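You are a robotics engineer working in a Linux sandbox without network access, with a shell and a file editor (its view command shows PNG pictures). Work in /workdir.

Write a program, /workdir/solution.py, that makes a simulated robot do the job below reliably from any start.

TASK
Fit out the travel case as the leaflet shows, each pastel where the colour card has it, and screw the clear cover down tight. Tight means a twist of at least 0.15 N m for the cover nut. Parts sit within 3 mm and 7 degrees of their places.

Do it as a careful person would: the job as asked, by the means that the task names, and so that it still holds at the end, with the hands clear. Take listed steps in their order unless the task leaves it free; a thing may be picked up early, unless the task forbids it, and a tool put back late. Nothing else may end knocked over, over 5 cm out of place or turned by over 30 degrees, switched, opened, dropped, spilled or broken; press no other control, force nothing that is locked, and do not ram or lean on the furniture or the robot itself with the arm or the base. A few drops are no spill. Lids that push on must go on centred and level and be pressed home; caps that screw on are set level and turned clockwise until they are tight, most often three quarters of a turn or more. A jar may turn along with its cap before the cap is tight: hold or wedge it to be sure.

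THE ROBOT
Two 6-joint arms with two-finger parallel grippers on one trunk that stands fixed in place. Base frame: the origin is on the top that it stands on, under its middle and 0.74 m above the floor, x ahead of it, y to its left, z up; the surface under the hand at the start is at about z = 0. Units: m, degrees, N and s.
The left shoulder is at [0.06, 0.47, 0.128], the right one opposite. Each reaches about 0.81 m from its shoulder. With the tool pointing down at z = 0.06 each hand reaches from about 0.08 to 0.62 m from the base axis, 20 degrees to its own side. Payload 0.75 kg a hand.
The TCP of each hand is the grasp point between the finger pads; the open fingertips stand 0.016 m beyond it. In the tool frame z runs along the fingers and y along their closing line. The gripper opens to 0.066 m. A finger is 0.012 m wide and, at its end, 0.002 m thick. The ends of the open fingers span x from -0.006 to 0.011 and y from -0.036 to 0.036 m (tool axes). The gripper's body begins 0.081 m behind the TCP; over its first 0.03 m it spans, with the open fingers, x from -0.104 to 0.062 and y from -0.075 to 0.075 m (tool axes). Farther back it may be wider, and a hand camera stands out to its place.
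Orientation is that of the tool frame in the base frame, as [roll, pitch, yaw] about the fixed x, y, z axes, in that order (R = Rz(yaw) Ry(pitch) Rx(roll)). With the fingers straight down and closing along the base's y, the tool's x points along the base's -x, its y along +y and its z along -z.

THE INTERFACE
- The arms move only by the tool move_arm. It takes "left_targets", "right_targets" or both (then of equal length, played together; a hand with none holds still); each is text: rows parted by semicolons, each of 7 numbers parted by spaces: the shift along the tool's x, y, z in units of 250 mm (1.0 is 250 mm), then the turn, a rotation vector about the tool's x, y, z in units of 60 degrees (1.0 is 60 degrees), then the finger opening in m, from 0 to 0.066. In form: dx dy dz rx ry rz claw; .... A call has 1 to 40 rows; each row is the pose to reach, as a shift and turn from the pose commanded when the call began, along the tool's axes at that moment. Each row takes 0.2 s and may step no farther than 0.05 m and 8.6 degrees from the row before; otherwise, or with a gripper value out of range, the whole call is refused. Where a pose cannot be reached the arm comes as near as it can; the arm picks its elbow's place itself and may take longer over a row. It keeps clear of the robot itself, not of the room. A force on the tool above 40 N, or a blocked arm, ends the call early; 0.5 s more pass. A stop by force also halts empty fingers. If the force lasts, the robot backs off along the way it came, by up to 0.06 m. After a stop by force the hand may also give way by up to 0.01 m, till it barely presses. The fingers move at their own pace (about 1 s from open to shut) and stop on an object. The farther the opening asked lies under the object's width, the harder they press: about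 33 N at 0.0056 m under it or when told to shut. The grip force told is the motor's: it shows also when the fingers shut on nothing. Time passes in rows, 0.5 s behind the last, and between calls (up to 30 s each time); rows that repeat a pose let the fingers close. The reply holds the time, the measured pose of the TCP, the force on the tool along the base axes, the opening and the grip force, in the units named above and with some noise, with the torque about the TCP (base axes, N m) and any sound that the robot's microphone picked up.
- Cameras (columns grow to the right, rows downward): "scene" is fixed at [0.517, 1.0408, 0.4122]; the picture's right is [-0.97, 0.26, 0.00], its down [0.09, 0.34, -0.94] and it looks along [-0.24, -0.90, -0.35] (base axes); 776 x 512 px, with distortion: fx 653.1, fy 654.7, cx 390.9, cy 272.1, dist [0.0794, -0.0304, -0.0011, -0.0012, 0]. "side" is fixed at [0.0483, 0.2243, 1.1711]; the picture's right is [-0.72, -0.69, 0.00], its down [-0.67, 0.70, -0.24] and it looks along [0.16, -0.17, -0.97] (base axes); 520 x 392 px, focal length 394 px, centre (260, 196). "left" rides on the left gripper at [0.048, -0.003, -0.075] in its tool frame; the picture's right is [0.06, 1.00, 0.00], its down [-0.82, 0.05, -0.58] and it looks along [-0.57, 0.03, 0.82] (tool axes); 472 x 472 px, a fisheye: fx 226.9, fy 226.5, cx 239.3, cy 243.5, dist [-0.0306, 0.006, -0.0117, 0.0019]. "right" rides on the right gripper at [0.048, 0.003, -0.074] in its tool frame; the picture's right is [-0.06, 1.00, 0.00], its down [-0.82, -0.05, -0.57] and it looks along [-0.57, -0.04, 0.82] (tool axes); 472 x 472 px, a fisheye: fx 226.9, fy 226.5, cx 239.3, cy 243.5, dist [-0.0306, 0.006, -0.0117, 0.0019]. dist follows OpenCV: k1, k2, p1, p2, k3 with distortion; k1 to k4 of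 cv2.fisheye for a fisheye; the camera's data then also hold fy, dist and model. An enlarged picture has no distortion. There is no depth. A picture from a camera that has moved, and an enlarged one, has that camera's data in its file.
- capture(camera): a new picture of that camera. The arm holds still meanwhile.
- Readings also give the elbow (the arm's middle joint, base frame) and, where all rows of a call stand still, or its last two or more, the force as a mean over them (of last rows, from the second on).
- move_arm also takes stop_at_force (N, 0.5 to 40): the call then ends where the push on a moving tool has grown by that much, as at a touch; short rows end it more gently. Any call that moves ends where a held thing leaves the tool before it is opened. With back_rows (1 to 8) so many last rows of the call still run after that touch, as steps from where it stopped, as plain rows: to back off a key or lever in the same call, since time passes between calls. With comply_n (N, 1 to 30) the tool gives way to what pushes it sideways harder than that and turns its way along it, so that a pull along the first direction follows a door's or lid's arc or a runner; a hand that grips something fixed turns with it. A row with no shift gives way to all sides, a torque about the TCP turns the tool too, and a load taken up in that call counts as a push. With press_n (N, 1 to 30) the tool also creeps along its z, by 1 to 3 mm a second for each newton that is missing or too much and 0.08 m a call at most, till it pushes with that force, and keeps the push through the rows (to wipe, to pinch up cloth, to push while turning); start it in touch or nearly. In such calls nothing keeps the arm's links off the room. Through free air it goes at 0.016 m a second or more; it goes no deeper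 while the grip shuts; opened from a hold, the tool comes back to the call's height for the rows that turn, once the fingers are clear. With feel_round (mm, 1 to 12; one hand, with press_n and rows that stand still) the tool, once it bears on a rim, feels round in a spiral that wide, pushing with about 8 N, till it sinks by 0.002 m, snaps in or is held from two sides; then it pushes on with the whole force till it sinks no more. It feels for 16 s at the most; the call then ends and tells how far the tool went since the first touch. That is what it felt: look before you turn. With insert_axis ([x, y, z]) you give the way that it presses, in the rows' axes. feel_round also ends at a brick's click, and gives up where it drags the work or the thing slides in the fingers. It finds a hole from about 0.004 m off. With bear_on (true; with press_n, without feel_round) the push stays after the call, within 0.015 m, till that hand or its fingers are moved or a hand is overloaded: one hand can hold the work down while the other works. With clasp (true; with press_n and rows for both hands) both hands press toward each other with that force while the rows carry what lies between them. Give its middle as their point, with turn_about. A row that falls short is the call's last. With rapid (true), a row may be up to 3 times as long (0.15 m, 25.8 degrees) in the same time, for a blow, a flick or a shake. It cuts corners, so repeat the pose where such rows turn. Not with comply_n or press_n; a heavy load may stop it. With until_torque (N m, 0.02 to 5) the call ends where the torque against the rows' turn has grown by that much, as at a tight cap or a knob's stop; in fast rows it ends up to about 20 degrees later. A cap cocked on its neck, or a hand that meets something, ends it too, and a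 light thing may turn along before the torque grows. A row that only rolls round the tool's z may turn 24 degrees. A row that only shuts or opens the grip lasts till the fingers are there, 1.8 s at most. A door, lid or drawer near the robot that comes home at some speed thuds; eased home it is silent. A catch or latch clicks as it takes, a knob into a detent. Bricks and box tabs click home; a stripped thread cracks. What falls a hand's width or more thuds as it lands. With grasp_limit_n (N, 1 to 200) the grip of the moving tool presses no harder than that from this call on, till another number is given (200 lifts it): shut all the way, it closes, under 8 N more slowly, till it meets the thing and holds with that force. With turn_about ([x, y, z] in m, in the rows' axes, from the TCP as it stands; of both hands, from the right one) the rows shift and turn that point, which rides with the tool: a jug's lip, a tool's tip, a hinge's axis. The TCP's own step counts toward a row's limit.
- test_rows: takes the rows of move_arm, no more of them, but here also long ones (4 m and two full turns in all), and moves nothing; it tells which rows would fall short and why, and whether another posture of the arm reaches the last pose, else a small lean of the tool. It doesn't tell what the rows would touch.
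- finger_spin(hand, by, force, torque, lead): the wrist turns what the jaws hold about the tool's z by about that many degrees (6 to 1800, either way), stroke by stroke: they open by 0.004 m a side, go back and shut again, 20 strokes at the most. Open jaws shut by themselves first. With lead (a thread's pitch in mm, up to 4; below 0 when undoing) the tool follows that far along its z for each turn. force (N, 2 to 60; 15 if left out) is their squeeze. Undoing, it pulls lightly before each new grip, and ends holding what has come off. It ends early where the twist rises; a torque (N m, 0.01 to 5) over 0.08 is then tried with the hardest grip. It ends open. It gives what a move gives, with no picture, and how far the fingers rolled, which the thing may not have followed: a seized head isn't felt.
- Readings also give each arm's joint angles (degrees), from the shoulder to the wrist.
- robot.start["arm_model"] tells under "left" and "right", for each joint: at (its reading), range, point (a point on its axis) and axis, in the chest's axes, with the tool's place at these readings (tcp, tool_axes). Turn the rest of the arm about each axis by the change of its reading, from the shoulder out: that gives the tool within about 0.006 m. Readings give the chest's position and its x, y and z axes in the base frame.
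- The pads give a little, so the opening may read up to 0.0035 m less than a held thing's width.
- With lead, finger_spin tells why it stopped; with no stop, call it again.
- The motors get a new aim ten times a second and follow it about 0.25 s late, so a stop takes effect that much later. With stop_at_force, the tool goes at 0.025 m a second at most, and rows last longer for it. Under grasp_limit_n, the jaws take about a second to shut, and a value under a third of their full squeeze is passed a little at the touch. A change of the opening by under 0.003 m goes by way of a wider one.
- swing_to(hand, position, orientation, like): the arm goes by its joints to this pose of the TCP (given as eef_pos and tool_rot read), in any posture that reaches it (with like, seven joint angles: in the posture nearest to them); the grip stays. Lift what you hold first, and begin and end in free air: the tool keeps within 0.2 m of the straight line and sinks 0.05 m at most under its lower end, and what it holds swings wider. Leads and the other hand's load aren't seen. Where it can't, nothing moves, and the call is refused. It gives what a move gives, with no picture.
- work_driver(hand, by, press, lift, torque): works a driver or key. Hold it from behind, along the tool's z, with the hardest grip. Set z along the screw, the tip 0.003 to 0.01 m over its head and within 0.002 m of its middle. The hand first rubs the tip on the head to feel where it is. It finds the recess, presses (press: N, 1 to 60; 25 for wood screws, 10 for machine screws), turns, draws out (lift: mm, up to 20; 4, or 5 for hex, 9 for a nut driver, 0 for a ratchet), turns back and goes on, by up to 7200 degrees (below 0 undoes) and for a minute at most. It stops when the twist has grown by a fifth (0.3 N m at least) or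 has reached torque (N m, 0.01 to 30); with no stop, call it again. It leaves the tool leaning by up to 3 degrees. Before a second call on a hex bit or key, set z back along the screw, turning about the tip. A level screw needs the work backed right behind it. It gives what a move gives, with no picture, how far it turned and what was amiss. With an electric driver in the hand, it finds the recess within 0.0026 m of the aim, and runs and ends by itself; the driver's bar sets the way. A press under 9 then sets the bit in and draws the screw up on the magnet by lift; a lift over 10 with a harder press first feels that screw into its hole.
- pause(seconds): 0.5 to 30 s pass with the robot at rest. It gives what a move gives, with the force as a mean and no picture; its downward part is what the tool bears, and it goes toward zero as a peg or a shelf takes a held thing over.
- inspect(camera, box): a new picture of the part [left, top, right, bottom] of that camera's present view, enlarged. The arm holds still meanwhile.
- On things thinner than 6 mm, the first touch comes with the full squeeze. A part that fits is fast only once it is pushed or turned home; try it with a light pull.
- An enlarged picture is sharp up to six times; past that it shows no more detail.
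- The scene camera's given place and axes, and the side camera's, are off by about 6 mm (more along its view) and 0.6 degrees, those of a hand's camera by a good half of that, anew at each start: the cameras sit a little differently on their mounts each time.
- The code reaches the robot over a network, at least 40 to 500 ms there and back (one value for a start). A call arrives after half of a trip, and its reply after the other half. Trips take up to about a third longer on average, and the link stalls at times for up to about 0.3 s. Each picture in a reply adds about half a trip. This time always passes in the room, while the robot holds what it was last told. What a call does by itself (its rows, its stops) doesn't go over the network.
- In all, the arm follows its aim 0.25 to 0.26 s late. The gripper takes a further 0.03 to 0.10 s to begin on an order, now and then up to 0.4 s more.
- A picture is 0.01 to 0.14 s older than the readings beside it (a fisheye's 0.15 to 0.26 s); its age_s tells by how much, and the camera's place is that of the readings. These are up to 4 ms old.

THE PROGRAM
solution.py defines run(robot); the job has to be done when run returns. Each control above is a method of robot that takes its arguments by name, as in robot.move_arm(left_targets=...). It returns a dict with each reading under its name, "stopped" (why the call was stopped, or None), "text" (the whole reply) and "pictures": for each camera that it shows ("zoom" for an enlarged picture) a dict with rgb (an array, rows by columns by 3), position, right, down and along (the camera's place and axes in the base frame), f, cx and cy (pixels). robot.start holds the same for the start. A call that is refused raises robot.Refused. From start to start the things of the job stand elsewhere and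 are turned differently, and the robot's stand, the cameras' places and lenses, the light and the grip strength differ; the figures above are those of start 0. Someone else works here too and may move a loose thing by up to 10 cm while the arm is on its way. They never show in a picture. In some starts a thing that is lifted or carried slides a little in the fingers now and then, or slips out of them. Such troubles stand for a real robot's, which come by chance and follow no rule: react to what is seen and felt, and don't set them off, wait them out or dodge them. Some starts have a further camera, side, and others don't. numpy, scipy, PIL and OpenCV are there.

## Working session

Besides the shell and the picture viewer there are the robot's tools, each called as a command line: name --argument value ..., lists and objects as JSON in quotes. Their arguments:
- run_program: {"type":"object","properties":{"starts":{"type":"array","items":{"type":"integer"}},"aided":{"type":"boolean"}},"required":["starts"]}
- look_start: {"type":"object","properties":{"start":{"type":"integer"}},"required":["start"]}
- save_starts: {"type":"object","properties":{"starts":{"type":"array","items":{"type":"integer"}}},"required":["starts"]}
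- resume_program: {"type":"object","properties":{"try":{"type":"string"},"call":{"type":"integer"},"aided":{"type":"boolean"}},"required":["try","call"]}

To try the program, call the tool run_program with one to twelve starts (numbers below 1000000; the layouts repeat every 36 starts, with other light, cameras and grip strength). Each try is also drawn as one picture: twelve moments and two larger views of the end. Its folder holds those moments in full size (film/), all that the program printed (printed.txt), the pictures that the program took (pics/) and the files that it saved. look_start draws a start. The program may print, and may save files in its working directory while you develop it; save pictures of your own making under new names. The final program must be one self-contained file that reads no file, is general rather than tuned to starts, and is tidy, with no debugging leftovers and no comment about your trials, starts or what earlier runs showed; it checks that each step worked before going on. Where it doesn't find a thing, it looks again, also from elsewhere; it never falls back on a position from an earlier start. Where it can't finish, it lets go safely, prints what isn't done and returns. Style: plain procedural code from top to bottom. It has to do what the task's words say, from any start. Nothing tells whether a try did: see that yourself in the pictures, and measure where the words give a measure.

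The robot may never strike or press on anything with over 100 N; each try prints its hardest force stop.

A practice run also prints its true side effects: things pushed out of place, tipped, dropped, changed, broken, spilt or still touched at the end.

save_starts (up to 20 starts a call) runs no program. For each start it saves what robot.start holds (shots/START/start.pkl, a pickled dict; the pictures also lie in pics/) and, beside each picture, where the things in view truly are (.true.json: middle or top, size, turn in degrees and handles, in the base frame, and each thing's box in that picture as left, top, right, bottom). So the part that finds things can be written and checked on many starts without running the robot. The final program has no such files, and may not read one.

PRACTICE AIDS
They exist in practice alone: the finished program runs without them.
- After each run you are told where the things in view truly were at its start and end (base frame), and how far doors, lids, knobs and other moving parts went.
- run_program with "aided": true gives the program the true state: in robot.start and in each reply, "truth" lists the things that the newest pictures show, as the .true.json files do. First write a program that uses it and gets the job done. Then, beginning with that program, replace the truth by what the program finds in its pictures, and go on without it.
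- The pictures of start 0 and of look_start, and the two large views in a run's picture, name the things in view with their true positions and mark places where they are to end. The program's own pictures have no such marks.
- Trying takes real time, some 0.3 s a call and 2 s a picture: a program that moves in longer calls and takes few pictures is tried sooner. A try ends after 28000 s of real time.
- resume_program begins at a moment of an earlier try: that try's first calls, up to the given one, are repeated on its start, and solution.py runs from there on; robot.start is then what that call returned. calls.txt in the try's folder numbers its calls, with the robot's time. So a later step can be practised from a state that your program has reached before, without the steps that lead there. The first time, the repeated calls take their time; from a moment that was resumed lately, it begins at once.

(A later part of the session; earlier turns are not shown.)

```bash
cd /workdir && cat src/60_find.py
```

```text
# ---------------------------------------------------------------- finding the things

CELL = 2 * MM
TABLE_X, TABLE_Y = np.arange(-0.07, 0.7, CELL), np.arange(-0.575, 0.69, CELL)
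CARD, LEAFLET = (0.303, 0.216), (0.426, 0.303)
CARD_FIELDS = [(up, across) for across in (102, 34, -34, -102) for up in (66, 108, 150)]
KNOB_TINT, NUT_TINT = (0.55, 0.42, 0.33), (1, 0.85, 0.3)
PASTEL_TINTS = {"red": (0.93, 0.27, 0.32), "orange": (1.07, 0.64, 0.32), "yellow": (1.1, 1.01, 0.3), "blue": (0.27, 0.43, 0.94),
                "purple": (0.55, 0.34, 0.8), "pink": (1.06, 0.73, 0.91), "brown": (0.56, 0.37, 0.27), "green": (0.39, 0.72, 0.33),
                "teal": (0.26, 0.79, 0.84), "black": (0.24, 0.23, 0.25), "grey": (0.7, 0.71, 0.77), "white": (1.1, 1.12, 1.14)}


def grid(xs, ys, z=0.0):
    return np.stack(np.broadcast_arrays(xs[:, None], ys[None], z), -1)


def edge_map(views, z):
    """The edges that the views show at this height over the table, as products xx, 2 xy and yy of a capped gradient."""
    total, weights = 0, 1e-3
    for view in views:
        image, seen = from_above(view, TABLE_X, TABLE_Y, z)
        along_x, along_y = np.gradient(np.log(image + 40), axis=(0, 1))
        xx, xy, yy = ((a * b).sum(2) for a, b in ((along_x, along_x), (along_x, along_y), (along_y, along_y)))
        eye = view["camera"][:3, 3]
        weight = seen * (eye[2] / ((TABLE_X[:, None] - eye[0]) ** 2 + (TABLE_Y - eye[1]) ** 2 + eye[2] ** 2)) ** 4
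        total, weights = total + np.dstack([xx, 2 * xy, yy]) * (weight / (xx + yy + 0.028 ** 2))[..., None], weights + weight
    return np.float32(total / weights[..., None])


def edge_along(edges, start, end):
    """For each cell of an edge map, how well an edge runs along the line between these offsets from it."""
    points = line_edges(start, end, 100)
    span = int(max(norm(start), norm(end)) / CELL) + 2
    x, y = (np.maximum(1 - abs(points[:, [axis]] / CELL - np.arange(-span, span + 1)), 0) for axis in (0, 1))
    cos, sin = points[0, 3:5]
    return cv2.filter2D(edges @ np.float32([sin * sin - 0.3, -sin * cos, cos * cos - 0.3]), -1, np.float32(x.T @ y / 70))


def outline(kind):
    """The lines around a thing's top, which is a rectangle or else a circle."""
    x, y, _ = SIZE[kind] / 2
    rectangle = np.array([[x, y, 0], [0, y, 0], [-x, y, 0], [-x, -y, 0], [0, -y, 0], [x, -y, 0]])
    corners = ring_edges(1.04 * x, 0, 8)[:, :3] if x == y else rectangle
    return np.stack([corners, np.roll(corners, 1, 0)], 1)


def matches(edges, usable, lines, degrees, most):
    """The poses, at any of these turns, at which all the lines lie on edges, with their scores and the best first."""
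    scores = np.array([np.mean([np.log(np.maximum(edge_along(edges, *line), 0) + 0.1) for line in apply(turn("z", yaw * DEG), lines)], 0)
                       for yaw in degrees])
    best = np.exp(scores.max(0)) * usable
    rows, columns = np.nonzero((best == ndimage.maximum_filter(best, 11)) & (best > 0.2))
    order = np.argsort(-best[rows, columns])[:most]
    return [(best[i, j], flat(TABLE_X[i], TABLE_Y[j], 0, degrees[scores[:, i, j].argmax()] * DEG))
            for i, j in zip(rows[order], columns[order])]


def nearest_views(views, pose, count):
    """The nearest views that show all around the pose."""
    points = apply(pose, ring_edges(15 * MM, 10 * MM, 8)[:, :3])
    showing = [view for view in views if (sample(view["free"], project(view, points)) > 2).all()]
    return sorted(showing, key=lambda view: norm(eye_in(view, pose)))[:count]


def tint(view, pose, kind):
    """The colour of a thing's top as a share of that of the table around it."""
    length, width, height = SIZE[kind]
    top = ring_edges(1, height, 16)[:, :3] * [0.33 * length, 0.28 * width, 1]
    rings = [ring_edges(1, 0, 40)[:, :3] * (SIZE[kind] / 2 + gap) for gap in (0.022, 0.03, 0.04)]
    around = project(view, apply(pose, np.concatenate(rings)))
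    ground = sample(view["image"], around)[sample(view["free"], around) > 2]
    return np.median(sample(view["image"], project(view, apply(pose, top))), 0) / np.percentile(ground, 65, axis=0)


def contrast(view, pose, kind):
    """How well the outline of a thing's top parts one even colour from others, from -1 to 1."""
    points = np.concatenate([line_edges(*line, 8)[:, :3] for line in outline(kind)]) + SIZE[kind] * [0, 0, 1]
    rims = [apply(pose, points * (1 + [gap, gap, 0] / SIZE[kind])) for gap in (-4 * MM, 4 * MM)]
    inner, outer = (np.log(sample(view["image"], project(view, rim)) + 10) for rim in rims)
    within, beyond = (norm(colours - np.median(inner, 0), axis=1) for colours in (inner, outer))
    return np.mean((beyond - within) / (beyond + within + 0.05))


def unlikeness(tints, colours):
    """How much each tint differs from each colour. Brightness counts less than hue, as the light may be patchy."""
    tints, colours = np.reshape(tints, (-1, 1, 3)), np.reshape(colours, (1, -1, 3))
    seen, known = (norm(values, axis=2, keepdims=True) for values in (tints, colours))
    return norm(np.dstack([tints / seen - colours / known, 0.4 * np.log(seen / known)]), axis=2)


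def outside(pose, half, points):
    """How far points lie outside a box about this pose; negative within."""
    excess = abs(apply(inv(pose), points)) - half
    return norm(np.maximum(excess, 0), axis=-1) + np.minimum(excess.max(-1), 0)


def board_prints(views, pose, ups, acrosses):
    """What each view shows on a grid in the plane of a board, and where it shows that well."""
    points = apply(pose, grid(ups, acrosses))
    images, seen = [], []
    for view in views:
        pixels, ray = project(view, points), view["camera"][:3, 3] - points
        images.append(sample(view["image"], pixels))
        seen.append((sample(view["free"], pixels) > 3) & (ray @ pose[:3, 2] > 0.5 * norm(ray, axis=2)))
    return np.array(images), np.float32(seen)


def find_board(views, y, width, height):
    """The leaning board near y, as the plane on which the views agree about the print. Its pose is at the middle of
    its foot, with x up the board and z out of its face."""
    step = 3 * MM

    def plane(values):
        return flat(values[0] / 100, y, 0, values[1] * 5 * DEG) @ turn("y", -60 * DEG)

    def agreement(values, blur, reach):
        images, seen = board_prints(views, plane(values), np.arange(0.02, height, step), np.arange(-reach, reach, step))
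        fine, coarse = (ndimage.gaussian_filter(np.log(images[..., 2] + 20) * seen, (0, size, size))
                        / (ndimage.gaussian_filter(seen, (0, size, size)) + 1e-6) for size in (blur, 3 * blur))
        detail = (fine - coarse) * seen
        return detail.sum(0) ** 2 - (detail ** 2).sum(0), (detail ** 2).sum(0), seen.sum(0)

    def cost(values, blur):
        shared, energy, count = agreement(values, blur, 0.45 * width)
        return -shared.sum() / ((energy * (count - 1)).sum() + 1e-6)

    views = sorted(views, key=lambda view: abs(view["camera"][1, 3] - y) + 0.3 * abs(view["camera"][1, 2]))[:5]
    values = min(itertools.product(np.arange(44, 66, 1.5), range(-4, 5, 2)), key=lambda values: cost(values, 2))
    for blur in (2, 0.7):
        simplex = values + np.eye(3, 2) * blur / 2
        values = minimize(cost, values, (blur,), "Nelder-Mead", options={"initial_simplex": simplex, "xatol": 0.05, "fatol": 1}).x
    shared, _, count = agreement(values, 0.7, width)
    printed = np.clip(np.maximum(shared / (count * (count - 1) + 1e-6), 0).mean(0), 0, 0.003)
    window = np.convolve(np.ones(round((width - 0.02) / step)), np.ones(5))
    dbg("board", values, cost(values, 0.7))  #D
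    return plane(values) @ shift(y=np.convolve(printed, window, "same").argmax() * step - width)


def sharpness(views, edges, pose):
    """How strong the pictures' edges are where these edges lie."""
    gradient = np.concatenate([edge_profiles(view, edges, pose, 1)[0] for view in views])
    return np.minimum(norm(gradient, axis=2).max(1), 40).sum() / (len(gradient) + 100)


def find_boards(views):
    """The colour card and the leaflet, each as its pose, width and height."""
    card = find_board(views, -0.15, *CARD)
    fields = [(up - 16, up + 16, across - 28, across + 28) for up, across in CARD_FIELDS] + [(38, 177.5, -141.7, 141.7)]
    edges = np.concatenate([box_edges(boxes_mm((*field, -0.1, 0, 1)), 12 * MM) for field in fields])
    facing = facing_views(views, card)[:4]
    fits = [fit_pose(facing, lambda eye: edges, card @ shift(y=y), spread([3, 10, 3], [1.5, 0.3, 1]), (14, 5))
            for y in np.arange(-115, 116, 23) * MM]
    fit = max(fits, key=lambda fit: sharpness(facing, edges, fit["pose"]))
    dbg("card shares", np.array([fit["share"] for fit in fits]))  #D
    dbg_fit("card", facing_views(views, card)[:1], lambda eye: edges, fit, card)  #D
    views = [masked(view, [apply(fit["pose"], edges[:, :3] * [1.25, 1.1, 1])]) for view in views]
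    return [(fit["pose"], *CARD), (find_board(views, 0.3, *LEAFLET), *LEAFLET)]


def facing_views(views, card):
    """The views in the order of how well they show the card."""
    ups, acrosses = np.linspace(0.04, 0.18, 9), np.linspace(-0.14, 0.14, 15)
    return sorted(views, key=lambda view: -board_prints([view], card, ups, acrosses)[1].mean() / norm(eye_in(view, card)) ** 0.3)


def read_card(views, card):
    """The pastel's tint that each field of the card stands for."""
    colours, tints = [], list(PASTEL_TINTS.values())
    for up, across in CARD_FIELDS:
        acrosses = np.linspace(across - 22, across + 22, 20) * MM
        images, seen = board_prints(views, card, (up + np.array([-11, -10, 10, 11])) * MM, acrosses)
        paper, clear = board_prints(views, card, np.linspace(9, 32, 8) * MM, acrosses)
        shares = [np.median(image[part > 0], 0) / np.percentile(white[rest > 0], 80, axis=0)
                  for image, part, white, rest in zip(images, seen, paper, clear) if part.mean() > 0.3 and rest.mean() > 0.2]
        if not shares:
            raise Trouble("the colour card can't be read")
        colours.append(np.median(shares, 0))
    unlike = unlikeness(colours, tints)
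    fields, chosen = linear_sum_assignment(unlike ** 2)
    dbg("CARD", unlike[fields, chosen], chosen)  #D
    if unlike[fields, chosen].max() > 0.35:
        raise Trouble("the card's colours are unclear")
    return [tints[k] for k in chosen]


def open_table(world, margin):
    """Which cells of the table lie so far from the fixtures."""
    points = grid(TABLE_X, TABLE_Y)
    fixtures = [(world["case"], (0.082, 0.161, 1)), (world["case"] @ shift(-0.08), (0.008, 0.036, 1))]
    fixtures += [(flat(*pose[:2, 3], 0, yaw_of(pose)) @ shift(0.2), (0.2, width / 2, 1)) for pose, width, _ in world["boards"]]
    fixtures += [(world["rack"], (0.035, 0.044, 1))] if "rack" in world else []
    fixtures += [(shift(*arm["shoulder"]) @ shift(-0.1), (0.17, 0.085, 1)) for arm in world["arms"]]
    return np.all([outside(pose, half, points) > margin for pose, half in fixtures], 0) & (norm(points, axis=-1) > 0.055)


def fit_boxes(views, boxes, found):
    """The best fit of a body on the table, from any of these matches."""
    edges, doubt = box_edges(boxes, 4 * MM), spread([6, 6, 0.2], [0.05, 0.05, 3])
    fits = [fit_pose(nearest_views(views, pose, 4), lambda eye: unhidden(edges, boxes, eye), pose, doubt, (9, 3))
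            for _, pose in found if nearest_views(views, pose, 1)]
    dbg("boxes", [round(float(fit["share"]), 2) for fit in fits])  #D
    if not fits:
        raise Trouble("the rack or the tray is not in sight")
    return level(max(fits, key=lambda fit: fit["share"])["pose"], 0)


def find_rack(world, views):
    """The rack, by the tops of its three dividers."""
    lines = np.concatenate([outline("divider") + [0, y, 0] for y in ROW_X])
    poses = matches(edge_map(views, 26 * MM), open_table(world, 35 * MM), lines, range(0, 180, 6), 2)
    return fit_boxes(views, np.r_[solid("rack"), boxes_mm(*[(-63, 63, y - 2.5, y + 2.5, 4, 26.6, 2) for y in ROW_X / MM])], poses)


def find_tray(world, views):
    return fit_boxes(views, TRAY_BOXES, matches(edge_map(views, 11 * MM), open_table(world, 0.1), outline("tray"), range(-20, 21, 2), 2))


def cover_around(views, knob):
    """The cover's pose about its knob: the turn at which its outline is a step to a darker tint."""
    outline = box_edges(solid("cover"), 4 * MM)
    outline = outline[outline[:, 2] < MM, :3]
    outward = np.sign(outline) * (abs(outline) > SIZE["cover"] / 2) * 3 * MM
    poses = [flat(*knob[:3, 3], yaw) for yaw in np.arange(0, 180, 0.5) * DEG]
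    score = 0
    for view in views:
        pixels = [project(view, np.array([apply(pose, outline + side * outward + [0, 0, 1.5 * MM]) for pose in poses])) for side in (1, -1)]
        seen = np.all([sample(view["free"], part) > 2 for part in pixels], 0)
        outer, inner = (np.log(sample(view["image"], part)[..., 0] + 5) for part in pixels)
        score = score + (seen * np.interp(outer - inner, (-0.3, -0.06, 0.06, 0.2, 0.4), (0, -1, 1, 1, 0))).sum(1)
    dbg("cover score", round(score.max()), round(np.roll(score, -score.argmax())[40:-40].max()))  #D
    return poses[score.argmax()]


def in_case(world, pose):
    return outside(world["case"], (0.069, 0.148, 1), pose[:3, 3]) < 0


def floor_under(world, pose):
    return TRAY_FLOOR if outside(world["tray"], SIZE["tray"] * [0.5, 0.5, 9], pose[:3, 3]) < 0 else 0.0


def recognise(views, kind, expected, doubt):
    """What the views show of a thing of this kind near the pose: its pose, its colour and the evidence for it."""
    fit = fit_pose(views, SHAPE[kind], expected, doubt, (8, 3))
    thing = {"kind": kind, "pose": fit["pose"], "evidence": 0}
    for view in views if len(views) == 1 and fit["count"] > 20 else nearest_views(views, fit["pose"], 1):
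        colour = tint(view, fit["pose"], MARK[kind])
        unlike = {"pastel": unlikeness(colour, [*PASTEL_TINTS.values()]).min(), "cover": unlikeness(colour, KNOB_TINT).min(),
                  "nut": norm(colour / colour[0] - NUT_TINT), "divider": 0}[kind]
        distinct = contrast(view, fit["pose"], MARK[kind]) + min(0.5 * norm(colour - 1) - 0.3, 0)
        thing.update(colour=colour, evidence=fit["share"] + distinct - 2 * max(unlike - 0.17, 0))
    return thing


def find_loose(world, views, kind):
    """All that looks like a thing of this kind on the open table."""
    mark = MARK[kind]
    degrees = range(0, 180, 12) if kind == "pastel" else [0]
    found = []
    for score, pose in matches(edge_map(views, SIZE[mark][2] + MM), open_table(world, 6 * MM), outline(mark), degrees, 20):
        if score > 0.5 and nearest_views(views, pose, 1):
            thing = recognise(nearest_views(views, pose, 2), kind, level(pose, floor_under(world, pose)), spread([3, 3, 1], [0.1, 0.1, 8]))
            found.append({**thing, "evidence": thing["evidence"] + 2 * (score - 0.7)})
    return [thing for thing in found if thing["evidence"] > 0.5]
```

```bash
cd /workdir && cat src/70_plan.py && cat src/50_shapes.py
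```

```text
# ---------------------------------------------------------------- choosing grips and ways

JOINT_RANGE = np.array([[-125, -35, 15, -100, 15, -166], [125, 77, 152, 100, 121, 166]]) * DEG
PAD = np.array([3.8, 0, 12]) * MM


def obstacles(world, moving=None):
    """All that is known to stand in the room, the table first, as the frames and half sizes of boxes."""
    bodies = [(world["case"], np.concatenate([CASE_BOXES, CASE_FITTINGS, *world["fitted"].values()])), (np.eye(4), ROBOT_BOXES),
              (world["rack"], solid("rack")), (world["tray"], TRAY_BOXES)]
    bodies += [(pose, np.array([[0, height + 0.01, -width / 2 - 0.008, width / 2 + 0.008, -0.1, 0.004]]))
               for pose, width, height in world["boards"]]
    bodies += [(thing["pose"], solid(thing["kind"])) for thing in world["loose"] if thing is not moving]
    frames = [inv(pose @ shift(*(box[0:6:2] + box[1:6:2]) / 2)) for pose, boxes in bodies for box in boxes]
    return np.array(frames), np.concatenate([(boxes[:, 1:6:2] - boxes[:, 0:6:2]) / 2 for _, boxes in bodies])


def gaps(room, points):
    """How far the nearest of the points stays from each obstacle."""
    frames, halves = room
    return (abs(frames[:, :3, :3] @ np.transpose(points) + frames[:, :3, 3:]) - halves[..., None]).max(1).min(1)


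def grips(kind):
    """The ways to hold a thing: the tool's pose in the thing's frame, the width held, the opening before, a cost and
    whether it can be fitted like that. Where room is short, the fingers may come at a pastel askew and turn it as they shut."""
    length, width, _ = SIZE[MARK[kind]]
    yaws = {"pastel": (0, 90, 180, 270), "divider": (0, 180), "cover": (75, 105, 255, 285), "nut": range(0, 360, 30)}[kind]
    tips = {"pastel": (8.5, 13), "divider": (11.5,), "cover": (6,), "nut": (4,)}[kind]
    found = []
    for yaw, lean, tip in itertools.product(yaws, np.arange(-30, 41, 10) * DEG, tips):
        across = length if yaw % 180 else width
        height = (tip + 4 * np.cos(lean) + 5.6 * abs(np.sin(lean))) * MM
        tool = down(0, 0, height, yaw * DEG, lean) @ shift(*-PAD * [kind != "nut", 1, 1])
        grip = {"tool": tool, "approach": tool, "width": across, "opening": across + 11 * MM,
                "cost": (4 if lean > 0 else 16) * lean ** 2 + 6 * (tip > tips[0]) + 2 * (across > width),
                "fits": across == width and not (kind == "nut" and lean)}
        skews = (-35, -20, 20, 35) if kind == "pastel" and across == width and tip == tips[0] else ()
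        found += [grip] + [{**grip, "approach": turn("z", skew * DEG) @ tool, "opening": across + (11 + 0.35 * abs(skew)) * MM,
                            "cost": grip["cost"] + abs(skew) / 4, "fits": False} for skew in skews]
    return found


def strain(arm, tool):
    """How awkward it is for the arm to come down to this pose, the more so where it was stopped before; infinite where
    it can't, or would lie across the trunk."""
    wrist = tool[:3, 3] - HAND * tool[:3, 2]
    if norm(wrist - arm["shoulder"]) > UPPER_ARM + FOREARM or wrist[0] < 0.085 and wrist[1] * arm["side"] < 0:
        return np.inf
    q = np.array([joints(arm, shift(z=lift) @ tool) for lift in (0, max(TRAVEL_HEIGHT - tool[2, 3], 0))])
    if (q < JOINT_RANGE[0]).any() or (q > JOINT_RANGE[1]).any():
        return np.inf
    stops = sum(np.exp(-norm((pose - tool)[:2, 3] / 0.04) ** 2 - norm((pose - tool)[:3, :3] / 0.7) ** 2) for pose in arm["setbacks"])
    return 8 * max(0.95 - q[0, 2], 0) ** 2 + q[0, 3] ** 2 + 0.05 * q[0, 5] ** 2 + 2 * stops


def within_reach(arm, tool):
    """The pose, drawn toward the shoulder as far as needed."""
    x, y, z = tool[:3, 3] - HAND * tool[:3, 2] - arm["shoulder"]
    excess = max(1 - np.sqrt(0.585 ** 2 - z ** 2) / np.hypot(x, y), 0)
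    return shift(-excess * x, -excess * y) @ tool


def effort(room, arm, tool, opening):
    """The cost of having the tool at this pose, with the fingers so wide."""
    cost = strain(arm, tool)
    if cost == np.inf:
        return cost
    gap = gaps(room, apply(tool, np.concatenate(hand_bodies(opening)))).min()
    return cost + np.interp(gap / MM, (-1, 0, 2, 6), (20, 8, 0.6, 0), left=np.inf)


def holds(world, room, kind, pose):
    """Each arm and grip that can hold a thing at this pose, with its cost, the easiest first."""
    found = [(grip["cost"] + effort(room, arm, pose @ grip["approach"], grip["opening"]), arm, grip)
             for grip in grips(kind) for arm in world["arms"]]
    return sorted((hold for hold in found if hold[0] < np.inf), key=lambda hold: hold[0])


def direct_move(room, firsts, goals):
    """The cheapest way to one of the goals in one grip: its cost, the arm, the grip and the goal."""
    moves = [(cost + effort(room, arm, goal @ grip["tool"], grip["opening"]), arm, grip, goal)
             for cost, arm, grip in firsts for goal in goals]
    return min(moves, key=lambda move: move[0], default=[np.inf])


def move_by_table(room, firsts, lasts):
    """The first half of the cheapest way on which the thing is laid on the table and taken up anew."""
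    table = grid(np.arange(0.09, 0.46, 0.025), np.arange(-0.4, 0.41, 0.025)).reshape(-1, 3)
    spots = [point for point in table if norm(point) > 0.135 and gaps(room, [point])[1:].min() > 0.034]
    spots = sorted(spots, key=lambda point: norm(point - [0.2, 0, 0]))[:50]
    moves = []
    for point, yaw in itertools.product(spots, np.arange(0, 360, 30) * DEG):
        spot = flat(*point, yaw)
        halves = [min(((cost + strain(arm, spot @ grip["tool"]), arm, grip) for cost, arm, grip in options[:8]),
                      key=lambda half: half[0], default=[np.inf]) for options in (firsts, lasts)]
        moves.append((halves[0][0] + halves[1][0], spot, halves))
    for cost, spot, halves in sorted(moves, key=lambda move: move[0]):
        if cost < np.inf and all(effort(room, arm, spot @ grip["tool"], grip["opening"]) < strain(arm, spot @ grip["tool"]) + 0.4
                                 for _, arm, grip in halves):
            return cost, *halves[0][1:], spot
    return [np.inf]


def way_through(arm, poses):
    """Poses from each of these to the next, by the joints but at a steadily changing height."""
    way = []
    for start, end in zip(poses, poses[1:]):
        leg = by_joints(arm, start, end, 0.032)
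        way += [shift(z=z - pose[2, 3]) @ pose for pose, z in zip(leg, np.linspace(start[2, 3], end[2, 3], len(leg) + 1)[1:])]
    return way


def other_arm(world, arm):
    return next(other for other in world["arms"] if other is not arm)


def resting_pose(arm):
    return down(0.33, 0.45 * arm["side"], 0.23, 0, -10 * DEG)


def park(arm):
    if apart(tool_of(arm), resting_pose(arm)) > 0.03 or tool_of(arm)[2, 3] < 0.2:
        rise(arm)
        aside = max(0.25, tool_of(arm)[1, 3] * arm["side"])
        follow(arm, way_through(arm, [tool_of(arm), down(0.3, aside * arm["side"], 0.2), resting_pose(arm)]))


def draw_clear(world, arm):
    """Carry what the hand holds low over the table, to the nearest spot where it can rise clear of the arm's base."""
    thing = arm["load"]
    room, points = obstacles(world), points_on(thing["kind"], np.eye(4))
    start = level(thing["pose"], thing["pose"][2, 3] + 20 * MM)

    def merit(end):
        low, high = (min(gaps(room, apply(pose, points)).min() for pose in way)
                     for way in (straight(start, end, 0.02, 10), [shift(z=z) @ end for z in (0.03, 0.06)]))
        return 3 * min(low, 5 * MM) + min(high, 20 * MM) - 0.1 * apart(start, end) - 0.01 * abs(yaw_of(inv(start) @ end))

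    moves = itertools.product(np.arange(-20, 101, 20) * MM, np.arange(-100, 101, 25) * MM, np.arange(-60, 61, 20) * DEG)
    end = max((shift(x, y) @ start @ turn("z", yaw) for x, y, yaw in moves), key=merit)
    dbg("draw clear", (end - start)[:2, 3] / MM, round(yaw_of(inv(start) @ end) / DEG), round(merit(end) / MM))  #D
    way = straight(tool_of(arm) @ thing["held"], start, 7 * MM) + straight(start, end, 0.01, 4)
    follow(arm, [pose @ inv(thing["held"]) for pose in way])
    thing["pose"] = shift(z=-20 * MM) @ end


def travel(world, arm, tool):
    """Rise, cross over on the clearest way and come down to the pose, with the other arm out of the way."""
    park(other_arm(world, arm))
    rise(arm)
    room, points = obstacles(world), np.concatenate(hand_bodies(arm["opening"]))
    if arm["load"]:
        points = np.r_[points, points_on(arm["load"]["kind"], arm["load"]["held"])]
    start, end = raised(tool_of(arm)), raised(tool)
    detours = [[down(x, y * arm["side"], z, yaw_of(pose) + np.pi) for pose in (start, end)]
               for x, y, z in ((0.36, 0.2, 0.1), (0.25, 0.15, 0.1), (0.33, 0.33, 0.1), (0.3, 0.2, 0.16), (0.13, 0.24, 0.1))]
    best = -np.inf, []
    for detour in [[]] + detours:
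        way = way_through(arm, [start, *detour, end])
        gap = min((gaps(room, apply(pose, points)).min() for pose in way[:-1]), default=1)
        best = max(best, (gap, way), key=lambda entry: entry[0])
        if gap > 8 * MM:
            break
    dbg("travel", arm["name"], "gap", round(best[0] / MM), len(detour), len(best[1]))  #D
    if best[0] < -3 * MM:
        raise Trouble("there is no clear way")
    follow(arm, best[1] + [end] + straight(end, tool, 0.012))
# ---------------------------------------------------------------- the shapes of the things, each about its foot's middle

BAY_Y = np.array([99.15, 33.05, -33.05, -99.15]) * MM
ROW_X = np.array([-34, 0, 34]) * MM
SLOT_Y = np.array([66.15, 0, -66.15]) * MM
STUD_Y = np.array([138.5, -138.5]) * MM
TRAY_FLOOR, RACK_FLOOR, SLOT_FLOOR, POCKET_FLOOR, CASE_TOP = np.array([4, 4, 7, 10, 30]) * MM
SIZE = {kind: np.array(size) * MM for kind, size in {
    "pastel": (44.4, 16.4, 16.6), "divider": (126, 5, 22), "nut": (22.8, 22.8, 14.5), "knob": (23, 23, 22),
    "cover": (295, 137, 3), "tray": (212, 248, 12), "rack": (70, 88, 12)}.items()}


def boxes_mm(*rows):
    return np.array([[*sorted(row[0:2]), *sorted(row[2:4]), *row[4:]] for row in rows], float) * np.r_[[MM] * 6, 1]


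def build_case():
    table, wood, foam, cradle = range(4)
    rows = [(-999, 999, -999, 999, -10, 0, table), (-68.5, 68.5, -147.5, 147.5, 0, 7, wood),
            (69.8, 81.6, -148.8, 148.8, 0, 10, cradle)]
    walls = (129.5, 69.25, 63.05, 3.1, -3.1, -63.05, -69.25, -129.5)
    ribs = (-59.5, -43.7, -24.3, -9.7, 9.7, 24.3, 43.7, 59.5)
    for side in (1, -1):
        rows += [(-68.5, 68.5, 129.5 * side, 147.5 * side, 7, 30, wood), (63.6 * side, 68.5 * side, -129.5, 129.5, 7, 30, wood),
                 (-81.6, 81.6, 148.8 * side, 160.8 * side, 0, 10, cradle), (-81.6, -69.8, 119 * side, 148.8 * side, 0, 10, cradle)]
        rows += [(59.5 * side, 63.6 * side, *walls[k:k + 2], 7, 30, wood) for k in (0, 2, 4, 6)]
    for y, left, right in zip(BAY_Y / MM, walls[::2], walls[1::2]):
        rows += [(-59.5, 59.5, left, y + 23.7, 7, 16, foam), (-59.5, 59.5, y - 23.7, right, 7, 16, foam),
                 (-59.5, 59.5, y - 23.7, y + 23.7, 7, 10, foam)]
        rows += [(*ribs[k:k + 2], y - 23.7, y + 23.7, 10, 16, foam) for k in (0, 2, 4, 6)]
    return boxes_mm(*rows)


CASE_BOXES = build_case()
CASE_EDGES = box_edges(CASE_BOXES, 4 * MM)
CASE_FITTINGS = boxes_mm(*[(x, -68.6, -y, y, 0, 23, 0) for x, y in ((-93, 40), (-85, 47), (-78, 54), (-71, 62))],
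                         *[(-3, 3, y - 3, y + 3, 30.1, 47, 0) for y in STUD_Y / MM])
TRAY_BOXES = boxes_mm((-103.5, 103.5, -121.5, 121.5, 0, 4, 1), (103.5, 106, -124, 124, 0, 12, 1), (-103.5, 103.5, 121.5, 124, 0, 12, 1),
                      (-106, -103.5, -124, 124, 0, 12, 1), (-103.5, 103.5, -124, -121.5, 0, 12, 1))
ROBOT_BOXES = boxes_mm((-55, 55, -55, 55, 0, 80, 1), (-200, 30, -30, 30, 0, 900, 1),
                       *[(-150, 160, y - 100, y + 100, 0, 12, 1) for y in (470, -470)],
                       *[(-150, 60 + x, y - width, y + width, 33, 170, 1)
                         for y in (470, -470) for x, width in ring_edges(114, 0, 24)[1:6, :2]])
HAND_BODIES = [box_edges(boxes_mm(box), 25 * MM)[:, :3] for box in (
    (-35, 35, -76, 76, -130, -78, 1), (-118, -35, -28, 28, -135, -80, 1),
    (35, 66, -25, 25, -120, -62, 1), (-35, 35, -35, 35, -235, -130, 1))]


def finger_points(opening, side, *points):
    return (np.array(points) * MM + [0, opening / 2, 0]) * [1, side, 1]


def finger_edges(opening):
    """The outline of both fingers as the hand camera sees it, in the tool's frame."""
    lines = (((9.37, 0.23, 14.6), (15.4, 13.4, -15.4), 30), ((8, 0, 15.8), (0, 0, 15.8), 8),
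             ((-1.75, 0.08, 14.6), (-16.8, 4.26, -27.4), 40))
    return np.concatenate([line_edges(*finger_points(opening, side, start, end), count)[1:]
                           for side in (1, -1) for start, end, count in lines])


def finger_bodies(opening):
    """Convex pieces that cover the fingers in the hand camera's picture, in the tool's frame."""
    pieces = (((9.4, 0, 16), (-2, 0, 16), (-29, 6, -63), (17, 16, -21), (-29, 40, -63)),
              ((18, 9, -26), (18, 120, -26), (-30, 120, -90), (-30, 6, -90)))
    return [finger_points(opening, side, *piece) for side in (1, -1) for piece in pieces]


def hand_bodies(opening):
    """Convex pieces of the hand and its wedge-shaped fingers, as points on their outside in the tool's frame."""
    wedge = [(3.8 + edge * min(5.6 + 0.4 * back, 28), outer * (1.3 + 0.46 * back), 16 - back)
             for back in (0, 3, 7, 13, 22, 36, 60) for edge in (-1, -0.3, 0.3, 1) for outer in (0, 1)]
    return HAND_BODIES + [finger_points(opening, side, *wedge) for side in (1, -1)]


def case_shape(world):
    """The case's edges, less those behind the parts that are already in it."""
    boxes = np.concatenate([CASE_BOXES, CASE_FITTINGS, *world["fitted"].values()])
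    return lambda eye: unhidden(CASE_EDGES, boxes, eye)


def solid(kind):
    length, width, height = SIZE[kind] / MM
    return boxes_mm((-length / 2, length / 2, -width / 2, width / 2, 0, height, 1))


def points_on(kind, pose):
    """Points along the edges of the box around a thing."""
    return apply(pose, box_edges(solid(kind), SIZE[kind][0] / 14)[:, :3])


def block_shape(kind):
    edges = box_edges(solid(kind), 2.5 * MM, 7)
    return lambda eye: unhidden(edges, solid(kind), eye)


def nut_shape(eye):
    radius, foot, top = SIZE["nut"][0] / 2, 4.5 * MM, SIZE["nut"][2]
    low = ring_edges(radius, foot, 40)
    parts = [ring_edges(radius, top, 40), ring_edges(3.3 * MM, top, 14), low[low[:, :2] @ eye[:2] > radius ** 2]]
    if norm(eye[:2]) > 2 * radius:
        for angle in np.arctan2(eye[1], eye[0]) + np.arccos(radius / norm(eye[:2])) * np.array([1, -1]):
            parts.append(line_edges(*apply(turn("z", angle), [[radius, 0, foot], [radius, 0, top]]), 4))
    return np.concatenate(parts)


def knob_shape(eye):
    """The clear cover hardly shows, but its twelve-sided knob tells its whole pose."""
    low, high = (ring_edges(SIZE["knob"][0] / 2, z, 12)[:, :3] for z in (9 * MM, SIZE["knob"][2]))
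    middles = (low + np.roll(low, 1, 0))[:, :2] / 2
    facing = ((eye[:2] - middles) * middles).sum(1) > 0
    lines = [(high[k - 1], high[k]) for k in range(12)] + [(low[k - 1], low[k]) for k in range(12) if facing[k]]
    lines += [(low[k - 1], high[k - 1]) for k in range(12) if facing[k] != facing[k - 1]]
    return np.concatenate([line_edges(*line, 6) for line in lines])


SHAPE = {"pastel": block_shape("pastel"), "divider": block_shape("divider"), "cover": knob_shape, "nut": nut_shape}
MARK = {"pastel": "pastel", "divider": "divider", "cover": "knob", "nut": "nut"}
```

```bash
cd /workdir && ls runs | wc -l && grep -H "DROPPED\|left the tool" runs/*/dbg.txt | cut -c1-170 | head -40; grep -l "left the tool" runs/*/calls.txt 2>/dev/null | head -30; ls runs/039_start1008
```

```text
182
runs/017_start4/dbg.txt:288 STOPPED stopped in row 6 (left hand): the held thing left the tool; the commanded pose is now the measured one
runs/017_start4/dbg.txt:288 TROUBLE stopped in row 6 (left hand): the held thing left the tool; the commanded pose is now the measured one
runs/018_start24/dbg.txt:232 STOPPED stopped in row 10 (left hand): the held thing left the tool; the commanded pose is now the measured one
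runs/018_start24/dbg.txt:<run_path>.Trouble: stopped in row 10 (left hand): the held thing left the tool; the commanded pose is now the measured one
runs/023_start1/dbg.txt:901 STOPPED stopped in row 2 (right hand): the held thing left the tool; the commanded pose is now the measured one
runs/023_start1/dbg.txt:901 TROUBLE stopped in row 2 (right hand): the held thing left the tool; the commanded pose is now the measured one
runs/023_start10/dbg.txt:958 STOPPED stopped in row 1 (right hand): the held thing left the tool; the commanded pose is now the measured one
runs/023_start10/dbg.txt:958 TROUBLE stopped in row 1 (right hand): the held thing left the tool; the commanded pose is now the measured one
runs/023_start11/dbg.txt:650 STOPPED stopped in row 9 (left hand): the held thing left the tool; the commanded pose is now the measured one
runs/023_start11/dbg.txt:650 DROPPED the pastel slipped out of the fingers [513.24  51.06  61.8 ] [513.87  51.36   0.2 ] 0.0205
runs/023_start11/dbg.txt:751 DROPPED the cover slipped out of the fingers [311.5  529.67  19.55] [292.11 504.69   0.45] 0.0
runs/023_start11/dbg.txt:912 STOPPED stopped in row 1 (left hand): the held thing left the tool; the commanded pose is now the measured one
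runs/023_start11/dbg.txt:912 TROUBLE stopped in row 1 (left hand): the held thing left the tool; the commanded pose is now the measured one
runs/023_start13/dbg.txt:719 STOPPED stopped in row 8 (left hand): the held thing left the tool; the commanded pose is now the measured one
runs/023_start13/dbg.txt:719 DROPPED the nut slipped out of the fingers [152.68 237.27  64.04] [150.84 239.04  -0.72] 0.0
runs/023_start16/dbg.txt:884 STOPPED stopped in row 1 (left hand): the held thing left the tool; the commanded pose is now the measured one
runs/023_start16/dbg.txt:884 TROUBLE stopped in row 1 (left hand): the held thing left the tool; the commanded pose is now the measured one
runs/023_start4/dbg.txt:297 STOPPED stopped in row 9 (right hand): the held thing left the tool; the commanded pose is now the measured one
runs/023_start4/dbg.txt:297 DROPPED the pastel slipped out of the fingers [ 585.18 -259.24   59.84] [ 586.1  -258.34   -2.  ] 0.0205
runs/023_start7/dbg.txt:416 STOPPED stopped in row 9 (right hand): the held thing left the tool; the commanded pose is now the measured one
runs/023_start7/dbg.txt:416 DROPPED the pastel slipped out of the fingers [548.19 -68.89  60.5 ] [548.94 -68.29  -0.91] 0.0197
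runs/023_start7/dbg.txt:926 STOPPED stopped in row 2 (right hand): the held thing left the tool; the commanded pose is now the measured one
runs/023_start7/dbg.txt:926 TROUBLE stopped in row 2 (right hand): the held thing left the tool; the commanded pose is now the measured one
runs/024_start24/dbg.txt:923 STOPPED stopped in row 8 (left hand): the held thing left the tool; the commanded pose is now the measured one
runs/024_start24/dbg.txt:923 DROPPED [105.23 222.32  55.91] [104.42 224.51  -0.23] 0.0
runs/025_start4/dbg.txt:222 STOPPED stopped in row 7 (left hand): the held thing left the tool; the commanded pose is now the measured one
runs/025_start4/dbg.txt:222 DROPPED [303.6  109.51  62.9 ] [303.69 109.06  13.8 ] 0.0
runs/026_start22/dbg.txt:330 STOPPED stopped in row 9 (left hand): the held thing left the tool; the commanded pose is now the measured one
runs/026_start22/dbg.txt:330 DROPPED [113.96 -26.3   66.62] [115.01 -25.04  -0.36] 0.0
runs/026_start23/dbg.txt:778 STOPPED stopped in row 15 (left hand): the held thing left the tool; the commanded pose is now the measured one
runs/026_start30/dbg.txt:831 STOPPED stopped in row 7 (left hand): the held thing left the tool; the commanded pose is now the measured one
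runs/027_start23/dbg.txt:238 STOPPED stopped in row 26 (left hand): the held thing left the tool; the commanded pose is now the measured one
runs/029_start42/dbg.txt:511 STOPPED stopped in row 8 (right hand): the held thing left the tool; the commanded pose is now the measured one
runs/029_start42/dbg.txt:511 DROPPED [ 266.47 -399.38   60.81] [ 264.91 -399.6     2.35] 0.0203
runs/029_start42/dbg.txt:651 DROPPED [301.32 277.09  66.2 ] [302.79 275.25   0.41] 0.0062
runs/029_start42/dbg.txt:653 STOPPED stopped in row 1 (left hand): the held thing left the tool; the commanded pose is now the measured one
runs/029_start42/dbg.txt:653 TROUBLE stopped in row 1 (left hand): the held thing left the tool; the commanded pose is now the measured one
runs/032_start0/dbg.txt:102 DROPPED [233.1   94.2   42.57] [230.59  97.2    4.87] 0.0
runs/032_start1/dbg.txt:62 DROPPED [263.07  98.31  39.1 ] [263.01  99.54   4.18] 0.0
runs/032_start2/dbg.txt:147 DROPPED [197.21   0.72  38.8 ] [196.39   0.44   4.28] 0.0
calls.txt
dbg.txt
film
film.png
fits.pkl
log.pkl
pics
printed.txt
solution.py
```

```bash
cd /workdir && grep -h "held" runs/039_start1008/dbg.txt | cut -c1-120; echo; grep -H "TWISTS" runs/039_*/dbg.txt | cut -c1-110
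```

```text
66 fit#17 held divider 301 0.81 [-0.19 -0.22 -3.95  0.    1.07  0.26]
66 fit#18 held divider 301 0.81 [-0.19 -0.22 -3.95  0.    1.07  0.26]
105 fit#26 held divider 299 0.81 [ 0.15 -0.21 -0.36  0.    0.34  0.29]
105 fit#27 held divider 299 0.81 [ 0.15 -0.21 -0.36  0.    0.34  0.29]
142 fit#35 held divider 290 0.76 [ 0.61 -0.25 -0.67  0.01  0.48  0.22]
142 fit#36 held divider 290 0.76 [ 0.61 -0.25 -0.67  0.01  0.48  0.22]
180 fit#42 held pastel 50 0.86 [ 0.23  0.02 -0.15  0.03  0.88 -0.09]
202 fit#45 held pastel 49 0.86 [ 1.02  0.14  2.14 -0.02  1.37  0.07]
231 fit#51 held pastel 50 0.88 [-0.36 -0.   -0.01 -0.    1.22 -0.05]
252 fit#54 held pastel 49 0.82 [ 1.33  0.13  2.31 -0.03  0.57  0.1 ]
282 fit#60 held pastel 59 0.9 [-0.13 -0.02  0.51 -1.07 -0.14 -0.05]
303 fit#63 held pastel 49 0.88 [0.99 0.24 0.13 0.   0.13 0.24]
333 fit#69 held pastel 49 0.96 [-0.39  0.04  0.24 -0.   -0.45 -0.1 ]
354 fit#72 held pastel 51 0.75 [0.48 0.16 1.93 0.02 0.85 0.03]
383 fit#79 held pastel 50 0.84 [-0.11  0.2  -2.09  0.    1.36  0.13]
415 fit#85 held pastel 51 0.71 [-0.12  0.12 -0.1  -0.07  1.14 -0.21]
437 fit#88 held pastel 50 0.86 [0.48 0.23 0.86 0.01 1.27 0.22]
468 fit#95 held pastel 47 0.79 [ 0.06  0.2  -0.27  0.02  0.47 -0.07]
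497 fit#102 held pastel 47 0.89 [-0.18 -0.17 -0.04 -0.01 -0.92 -0.09]
527 fit#109 held pastel 50 0.8 [-0.36  0.14 -6.67  0.05  0.96 -0.17]
536 STOPPED stopped in row 4 (right hand): the held thing left the tool; the commanded pose is now the measured one

runs/039_start10096/dbg.txt:743 TWISTS 32.9 0.28 56.7 [ 4.62 -0.21] 0.06 [0.12 0.22 0.17 0.23 0.34 0.39 0.28]
runs/039_start10096/dbg.txt:865 TWISTS 32.9 0.25 60.0 [1.87 0.14] 0.04 [0.18 0.22 0.24 0.32 0.29 0.24 0.25 0.1
runs/039_start10096/dbg.txt:871 TWISTS 33.0 0.28 57.0 [-0.75 -0.49] 0.05 [0.33]
runs/039_start11105/dbg.txt:787 TWISTS 33.1 0.27 56.4 [ 4.22 -0.41] 0.08 [0.06 0.07 0.06 0.12 0.12 0.21 0.27 0
runs/039_start11105/dbg.txt:878 TWISTS 33.2 0.3 58.0 [-0.73 -0.92] 0.06 [0.13 0.09 0.17 0.19 0.23 0.3  0.32 0.
runs/039_start2017/dbg.txt:830 TWISTS 32.9 0.28 57.1 [ 4.48 -1.21] 0.04 [0.17 0.19 0.29 0.28 0.3 ]
runs/039_start2017/dbg.txt:945 TWISTS 32.9 0.28 59.2 [ 0.44 -0.68] 0.04 [0.17 0.18 0.24 0.24 0.28 0.33 0.38]
runs/039_start3026/dbg.txt:989 TWISTS 24.0 0.24 60.2 [-1.96  0.07] 0.04 [0.06 0.07 0.12 0.14 0.22 0.16 0.24 0.
runs/039_start3026/dbg.txt:998 TWISTS 24.1 0.27 56.9 [ 2.2  -1.26] 0.04 [0.02 0.05 0.23 0.28]
runs/039_start3026/dbg.txt:1091 TWISTS 23.8 0.18 57.5 [-1.18 -2.08] 0.06 [0.15 0.2  0.19 0.18 0.16 0.11 0.01 0
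runs/039_start3026/dbg.txt:1106 TWISTS 24.0 0.2 57.2 [-4.76 -0.4 ] 0.06 [0.15 0.11 0.01 0.08 0.2  0.23 0.22 0.
runs/039_start3026/dbg.txt:1120 TWISTS 23.8 0.23 58.3 [-4.51  1.16] 0.06 [0.05 0.23 0.24 0.23 0.22 0.08 0.15]
runs/039_start3026/dbg.txt:1133 TWISTS 23.9 0.24 54.7 [-4.34  0.87] 0.06 [0.15 0.19 0.25 0.25 0.16 0.2 ]
runs/039_start3026/dbg.txt:1149 TWISTS 24.2 0.25 57.6 [-0.27  1.08] 0.06 [0.24 0.21 0.22 0.16 0.16 0.12 0.05 0
runs/039_start3026/dbg.txt:1158 TWISTS 23.9 0.24 57.7 [-5.26  0.98] 0.07 [0.13 0.15 0.17 0.19]
runs/039_start4035/dbg.txt:741 TWISTS 26.1 0.22 56.3 [ 5.42 -0.71] 0.06 [0.24 0.22 0.2  0.19 0.13 0.1  0.2  0.
runs/039_start4035/dbg.txt:755 TWISTS 26.6 0.29 57.3 [-2.22 -0.17] 0.06 [0.17 0.21 0.16 0.07 0.25 0.29 0.32 0.
runs/039_start4035/dbg.txt:854 TWISTS 25.8 0.25 60.1 [4.13 0.55] 0.06 [0.2  0.27 0.25 0.25 0.23 0.26 0.17 0.17
runs/039_start4035/dbg.txt:868 TWISTS 25.7 0.26 57.3 [3.22 0.06] 0.06 [0.19 0.12 0.15 0.1  0.06 0.19 0.27]
runs/039_start5044/dbg.txt:810 TWISTS 24.0 0.22 55.3 [5.46 0.2 ] 0.07 [0.18 0.13 0.08 0.08 0.19 0.22 0.28 0.27
runs/039_start5044/dbg.txt:822 TWISTS 24.1 0.26 56.2 [ 0.51 -0.31] 0.06 [0.12 0.12 0.08 0.13 0.26]
runs/039_start5044/dbg.txt:946 TWISTS 23.8 0.26 60.5 [2.04 0.69] 0.06 [0.08 0.05 0.1  0.18 0.23 0.28 0.26 0.26
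runs/039_start6053/dbg.txt:748 TWISTS 33.0 0.26 56.3 [ 5.42 -0.13] 0.07 [0.08 0.13 0.16 0.25 0.26 0.33 0.34]
runs/039_start6053/dbg.txt:842 TWISTS 32.9 0.26 60.0 [ 0.82 -1.02] 0.06 [0.15 0.17 0.22 0.27 0.29 0.28]
runs/039_start7064/dbg.txt:849 TWISTS 33.0 0.29 56.1 [ 5.29 -0.36] 0.06 [0.17 0.23 0.34 0.31 0.29]
runs/039_start7064/dbg.txt:953 TWISTS 33.1 0.26 56.0 [5.34 0.46] 0.06 [0.18 0.18 0.18 0.24 0.27 0.33 0.28]
runs/039_start78/dbg.txt:707 TWISTS 33.4 0.32 58.4 [ 1.26 -1.54] 0.06 [0.18 0.24 0.33 0.35 0.35]
runs/039_start78/dbg.txt:811 TWISTS 32.9 0.26 57.9 [2.96 0.35] 0.06 [0.26 0.21 0.28 0.27 0.39]
runs/039_start8078/dbg.txt:853 TWISTS 33.4 0.3 56.8 [4.2 0. ] 0.06 [0.15 0.17 0.2  0.26 0.29 0.35 0.35]
runs/039_start8078/dbg.txt:951 TWISTS 33.1 0.26 59.1 [-4.17 -2.26] 0.06 [0.15 0.2  0.26 0.32 0.32 0.23 0.11 0.
runs/039_start9087/dbg.txt:777 TWISTS 30.5 0.2 57.5 [ 3.6  -0.17] 0.1 [0.11 0.21 0.2  0.25 0.18 0.17 0.15 0.08
runs/039_start9087/dbg.txt:792 TWISTS 30.9 0.24 56.4 [-3.82 -0.56] 0.08 [ 0.2   0.16  0.13  0.03  0.05  0.17  
runs/039_start9087/dbg.txt:801 TWISTS 31.1 0.27 57.8 [-1.    0.43] 0.07 [0.05 0.24 0.34]
runs/039_start9087/dbg.txt:891 TWISTS 30.6 0.21 56.5 [ 5.34 -0.11] 0.07 [0.1  0.24 0.21 0.27 0.19 0.21 0.13 0.
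runs/039_start9087/dbg.txt:904 TWISTS 30.8 0.24 57.4 [-3.83 -1.22] 0.06 [0.18 0.21 0.24 0.02 0.11 0.14]
runs/039_start9087/dbg.txt:912 TWISTS 31.2 0.28 57.7 [-0.93 -0.06] 0.06 [0.23 0.31 0.29]
```

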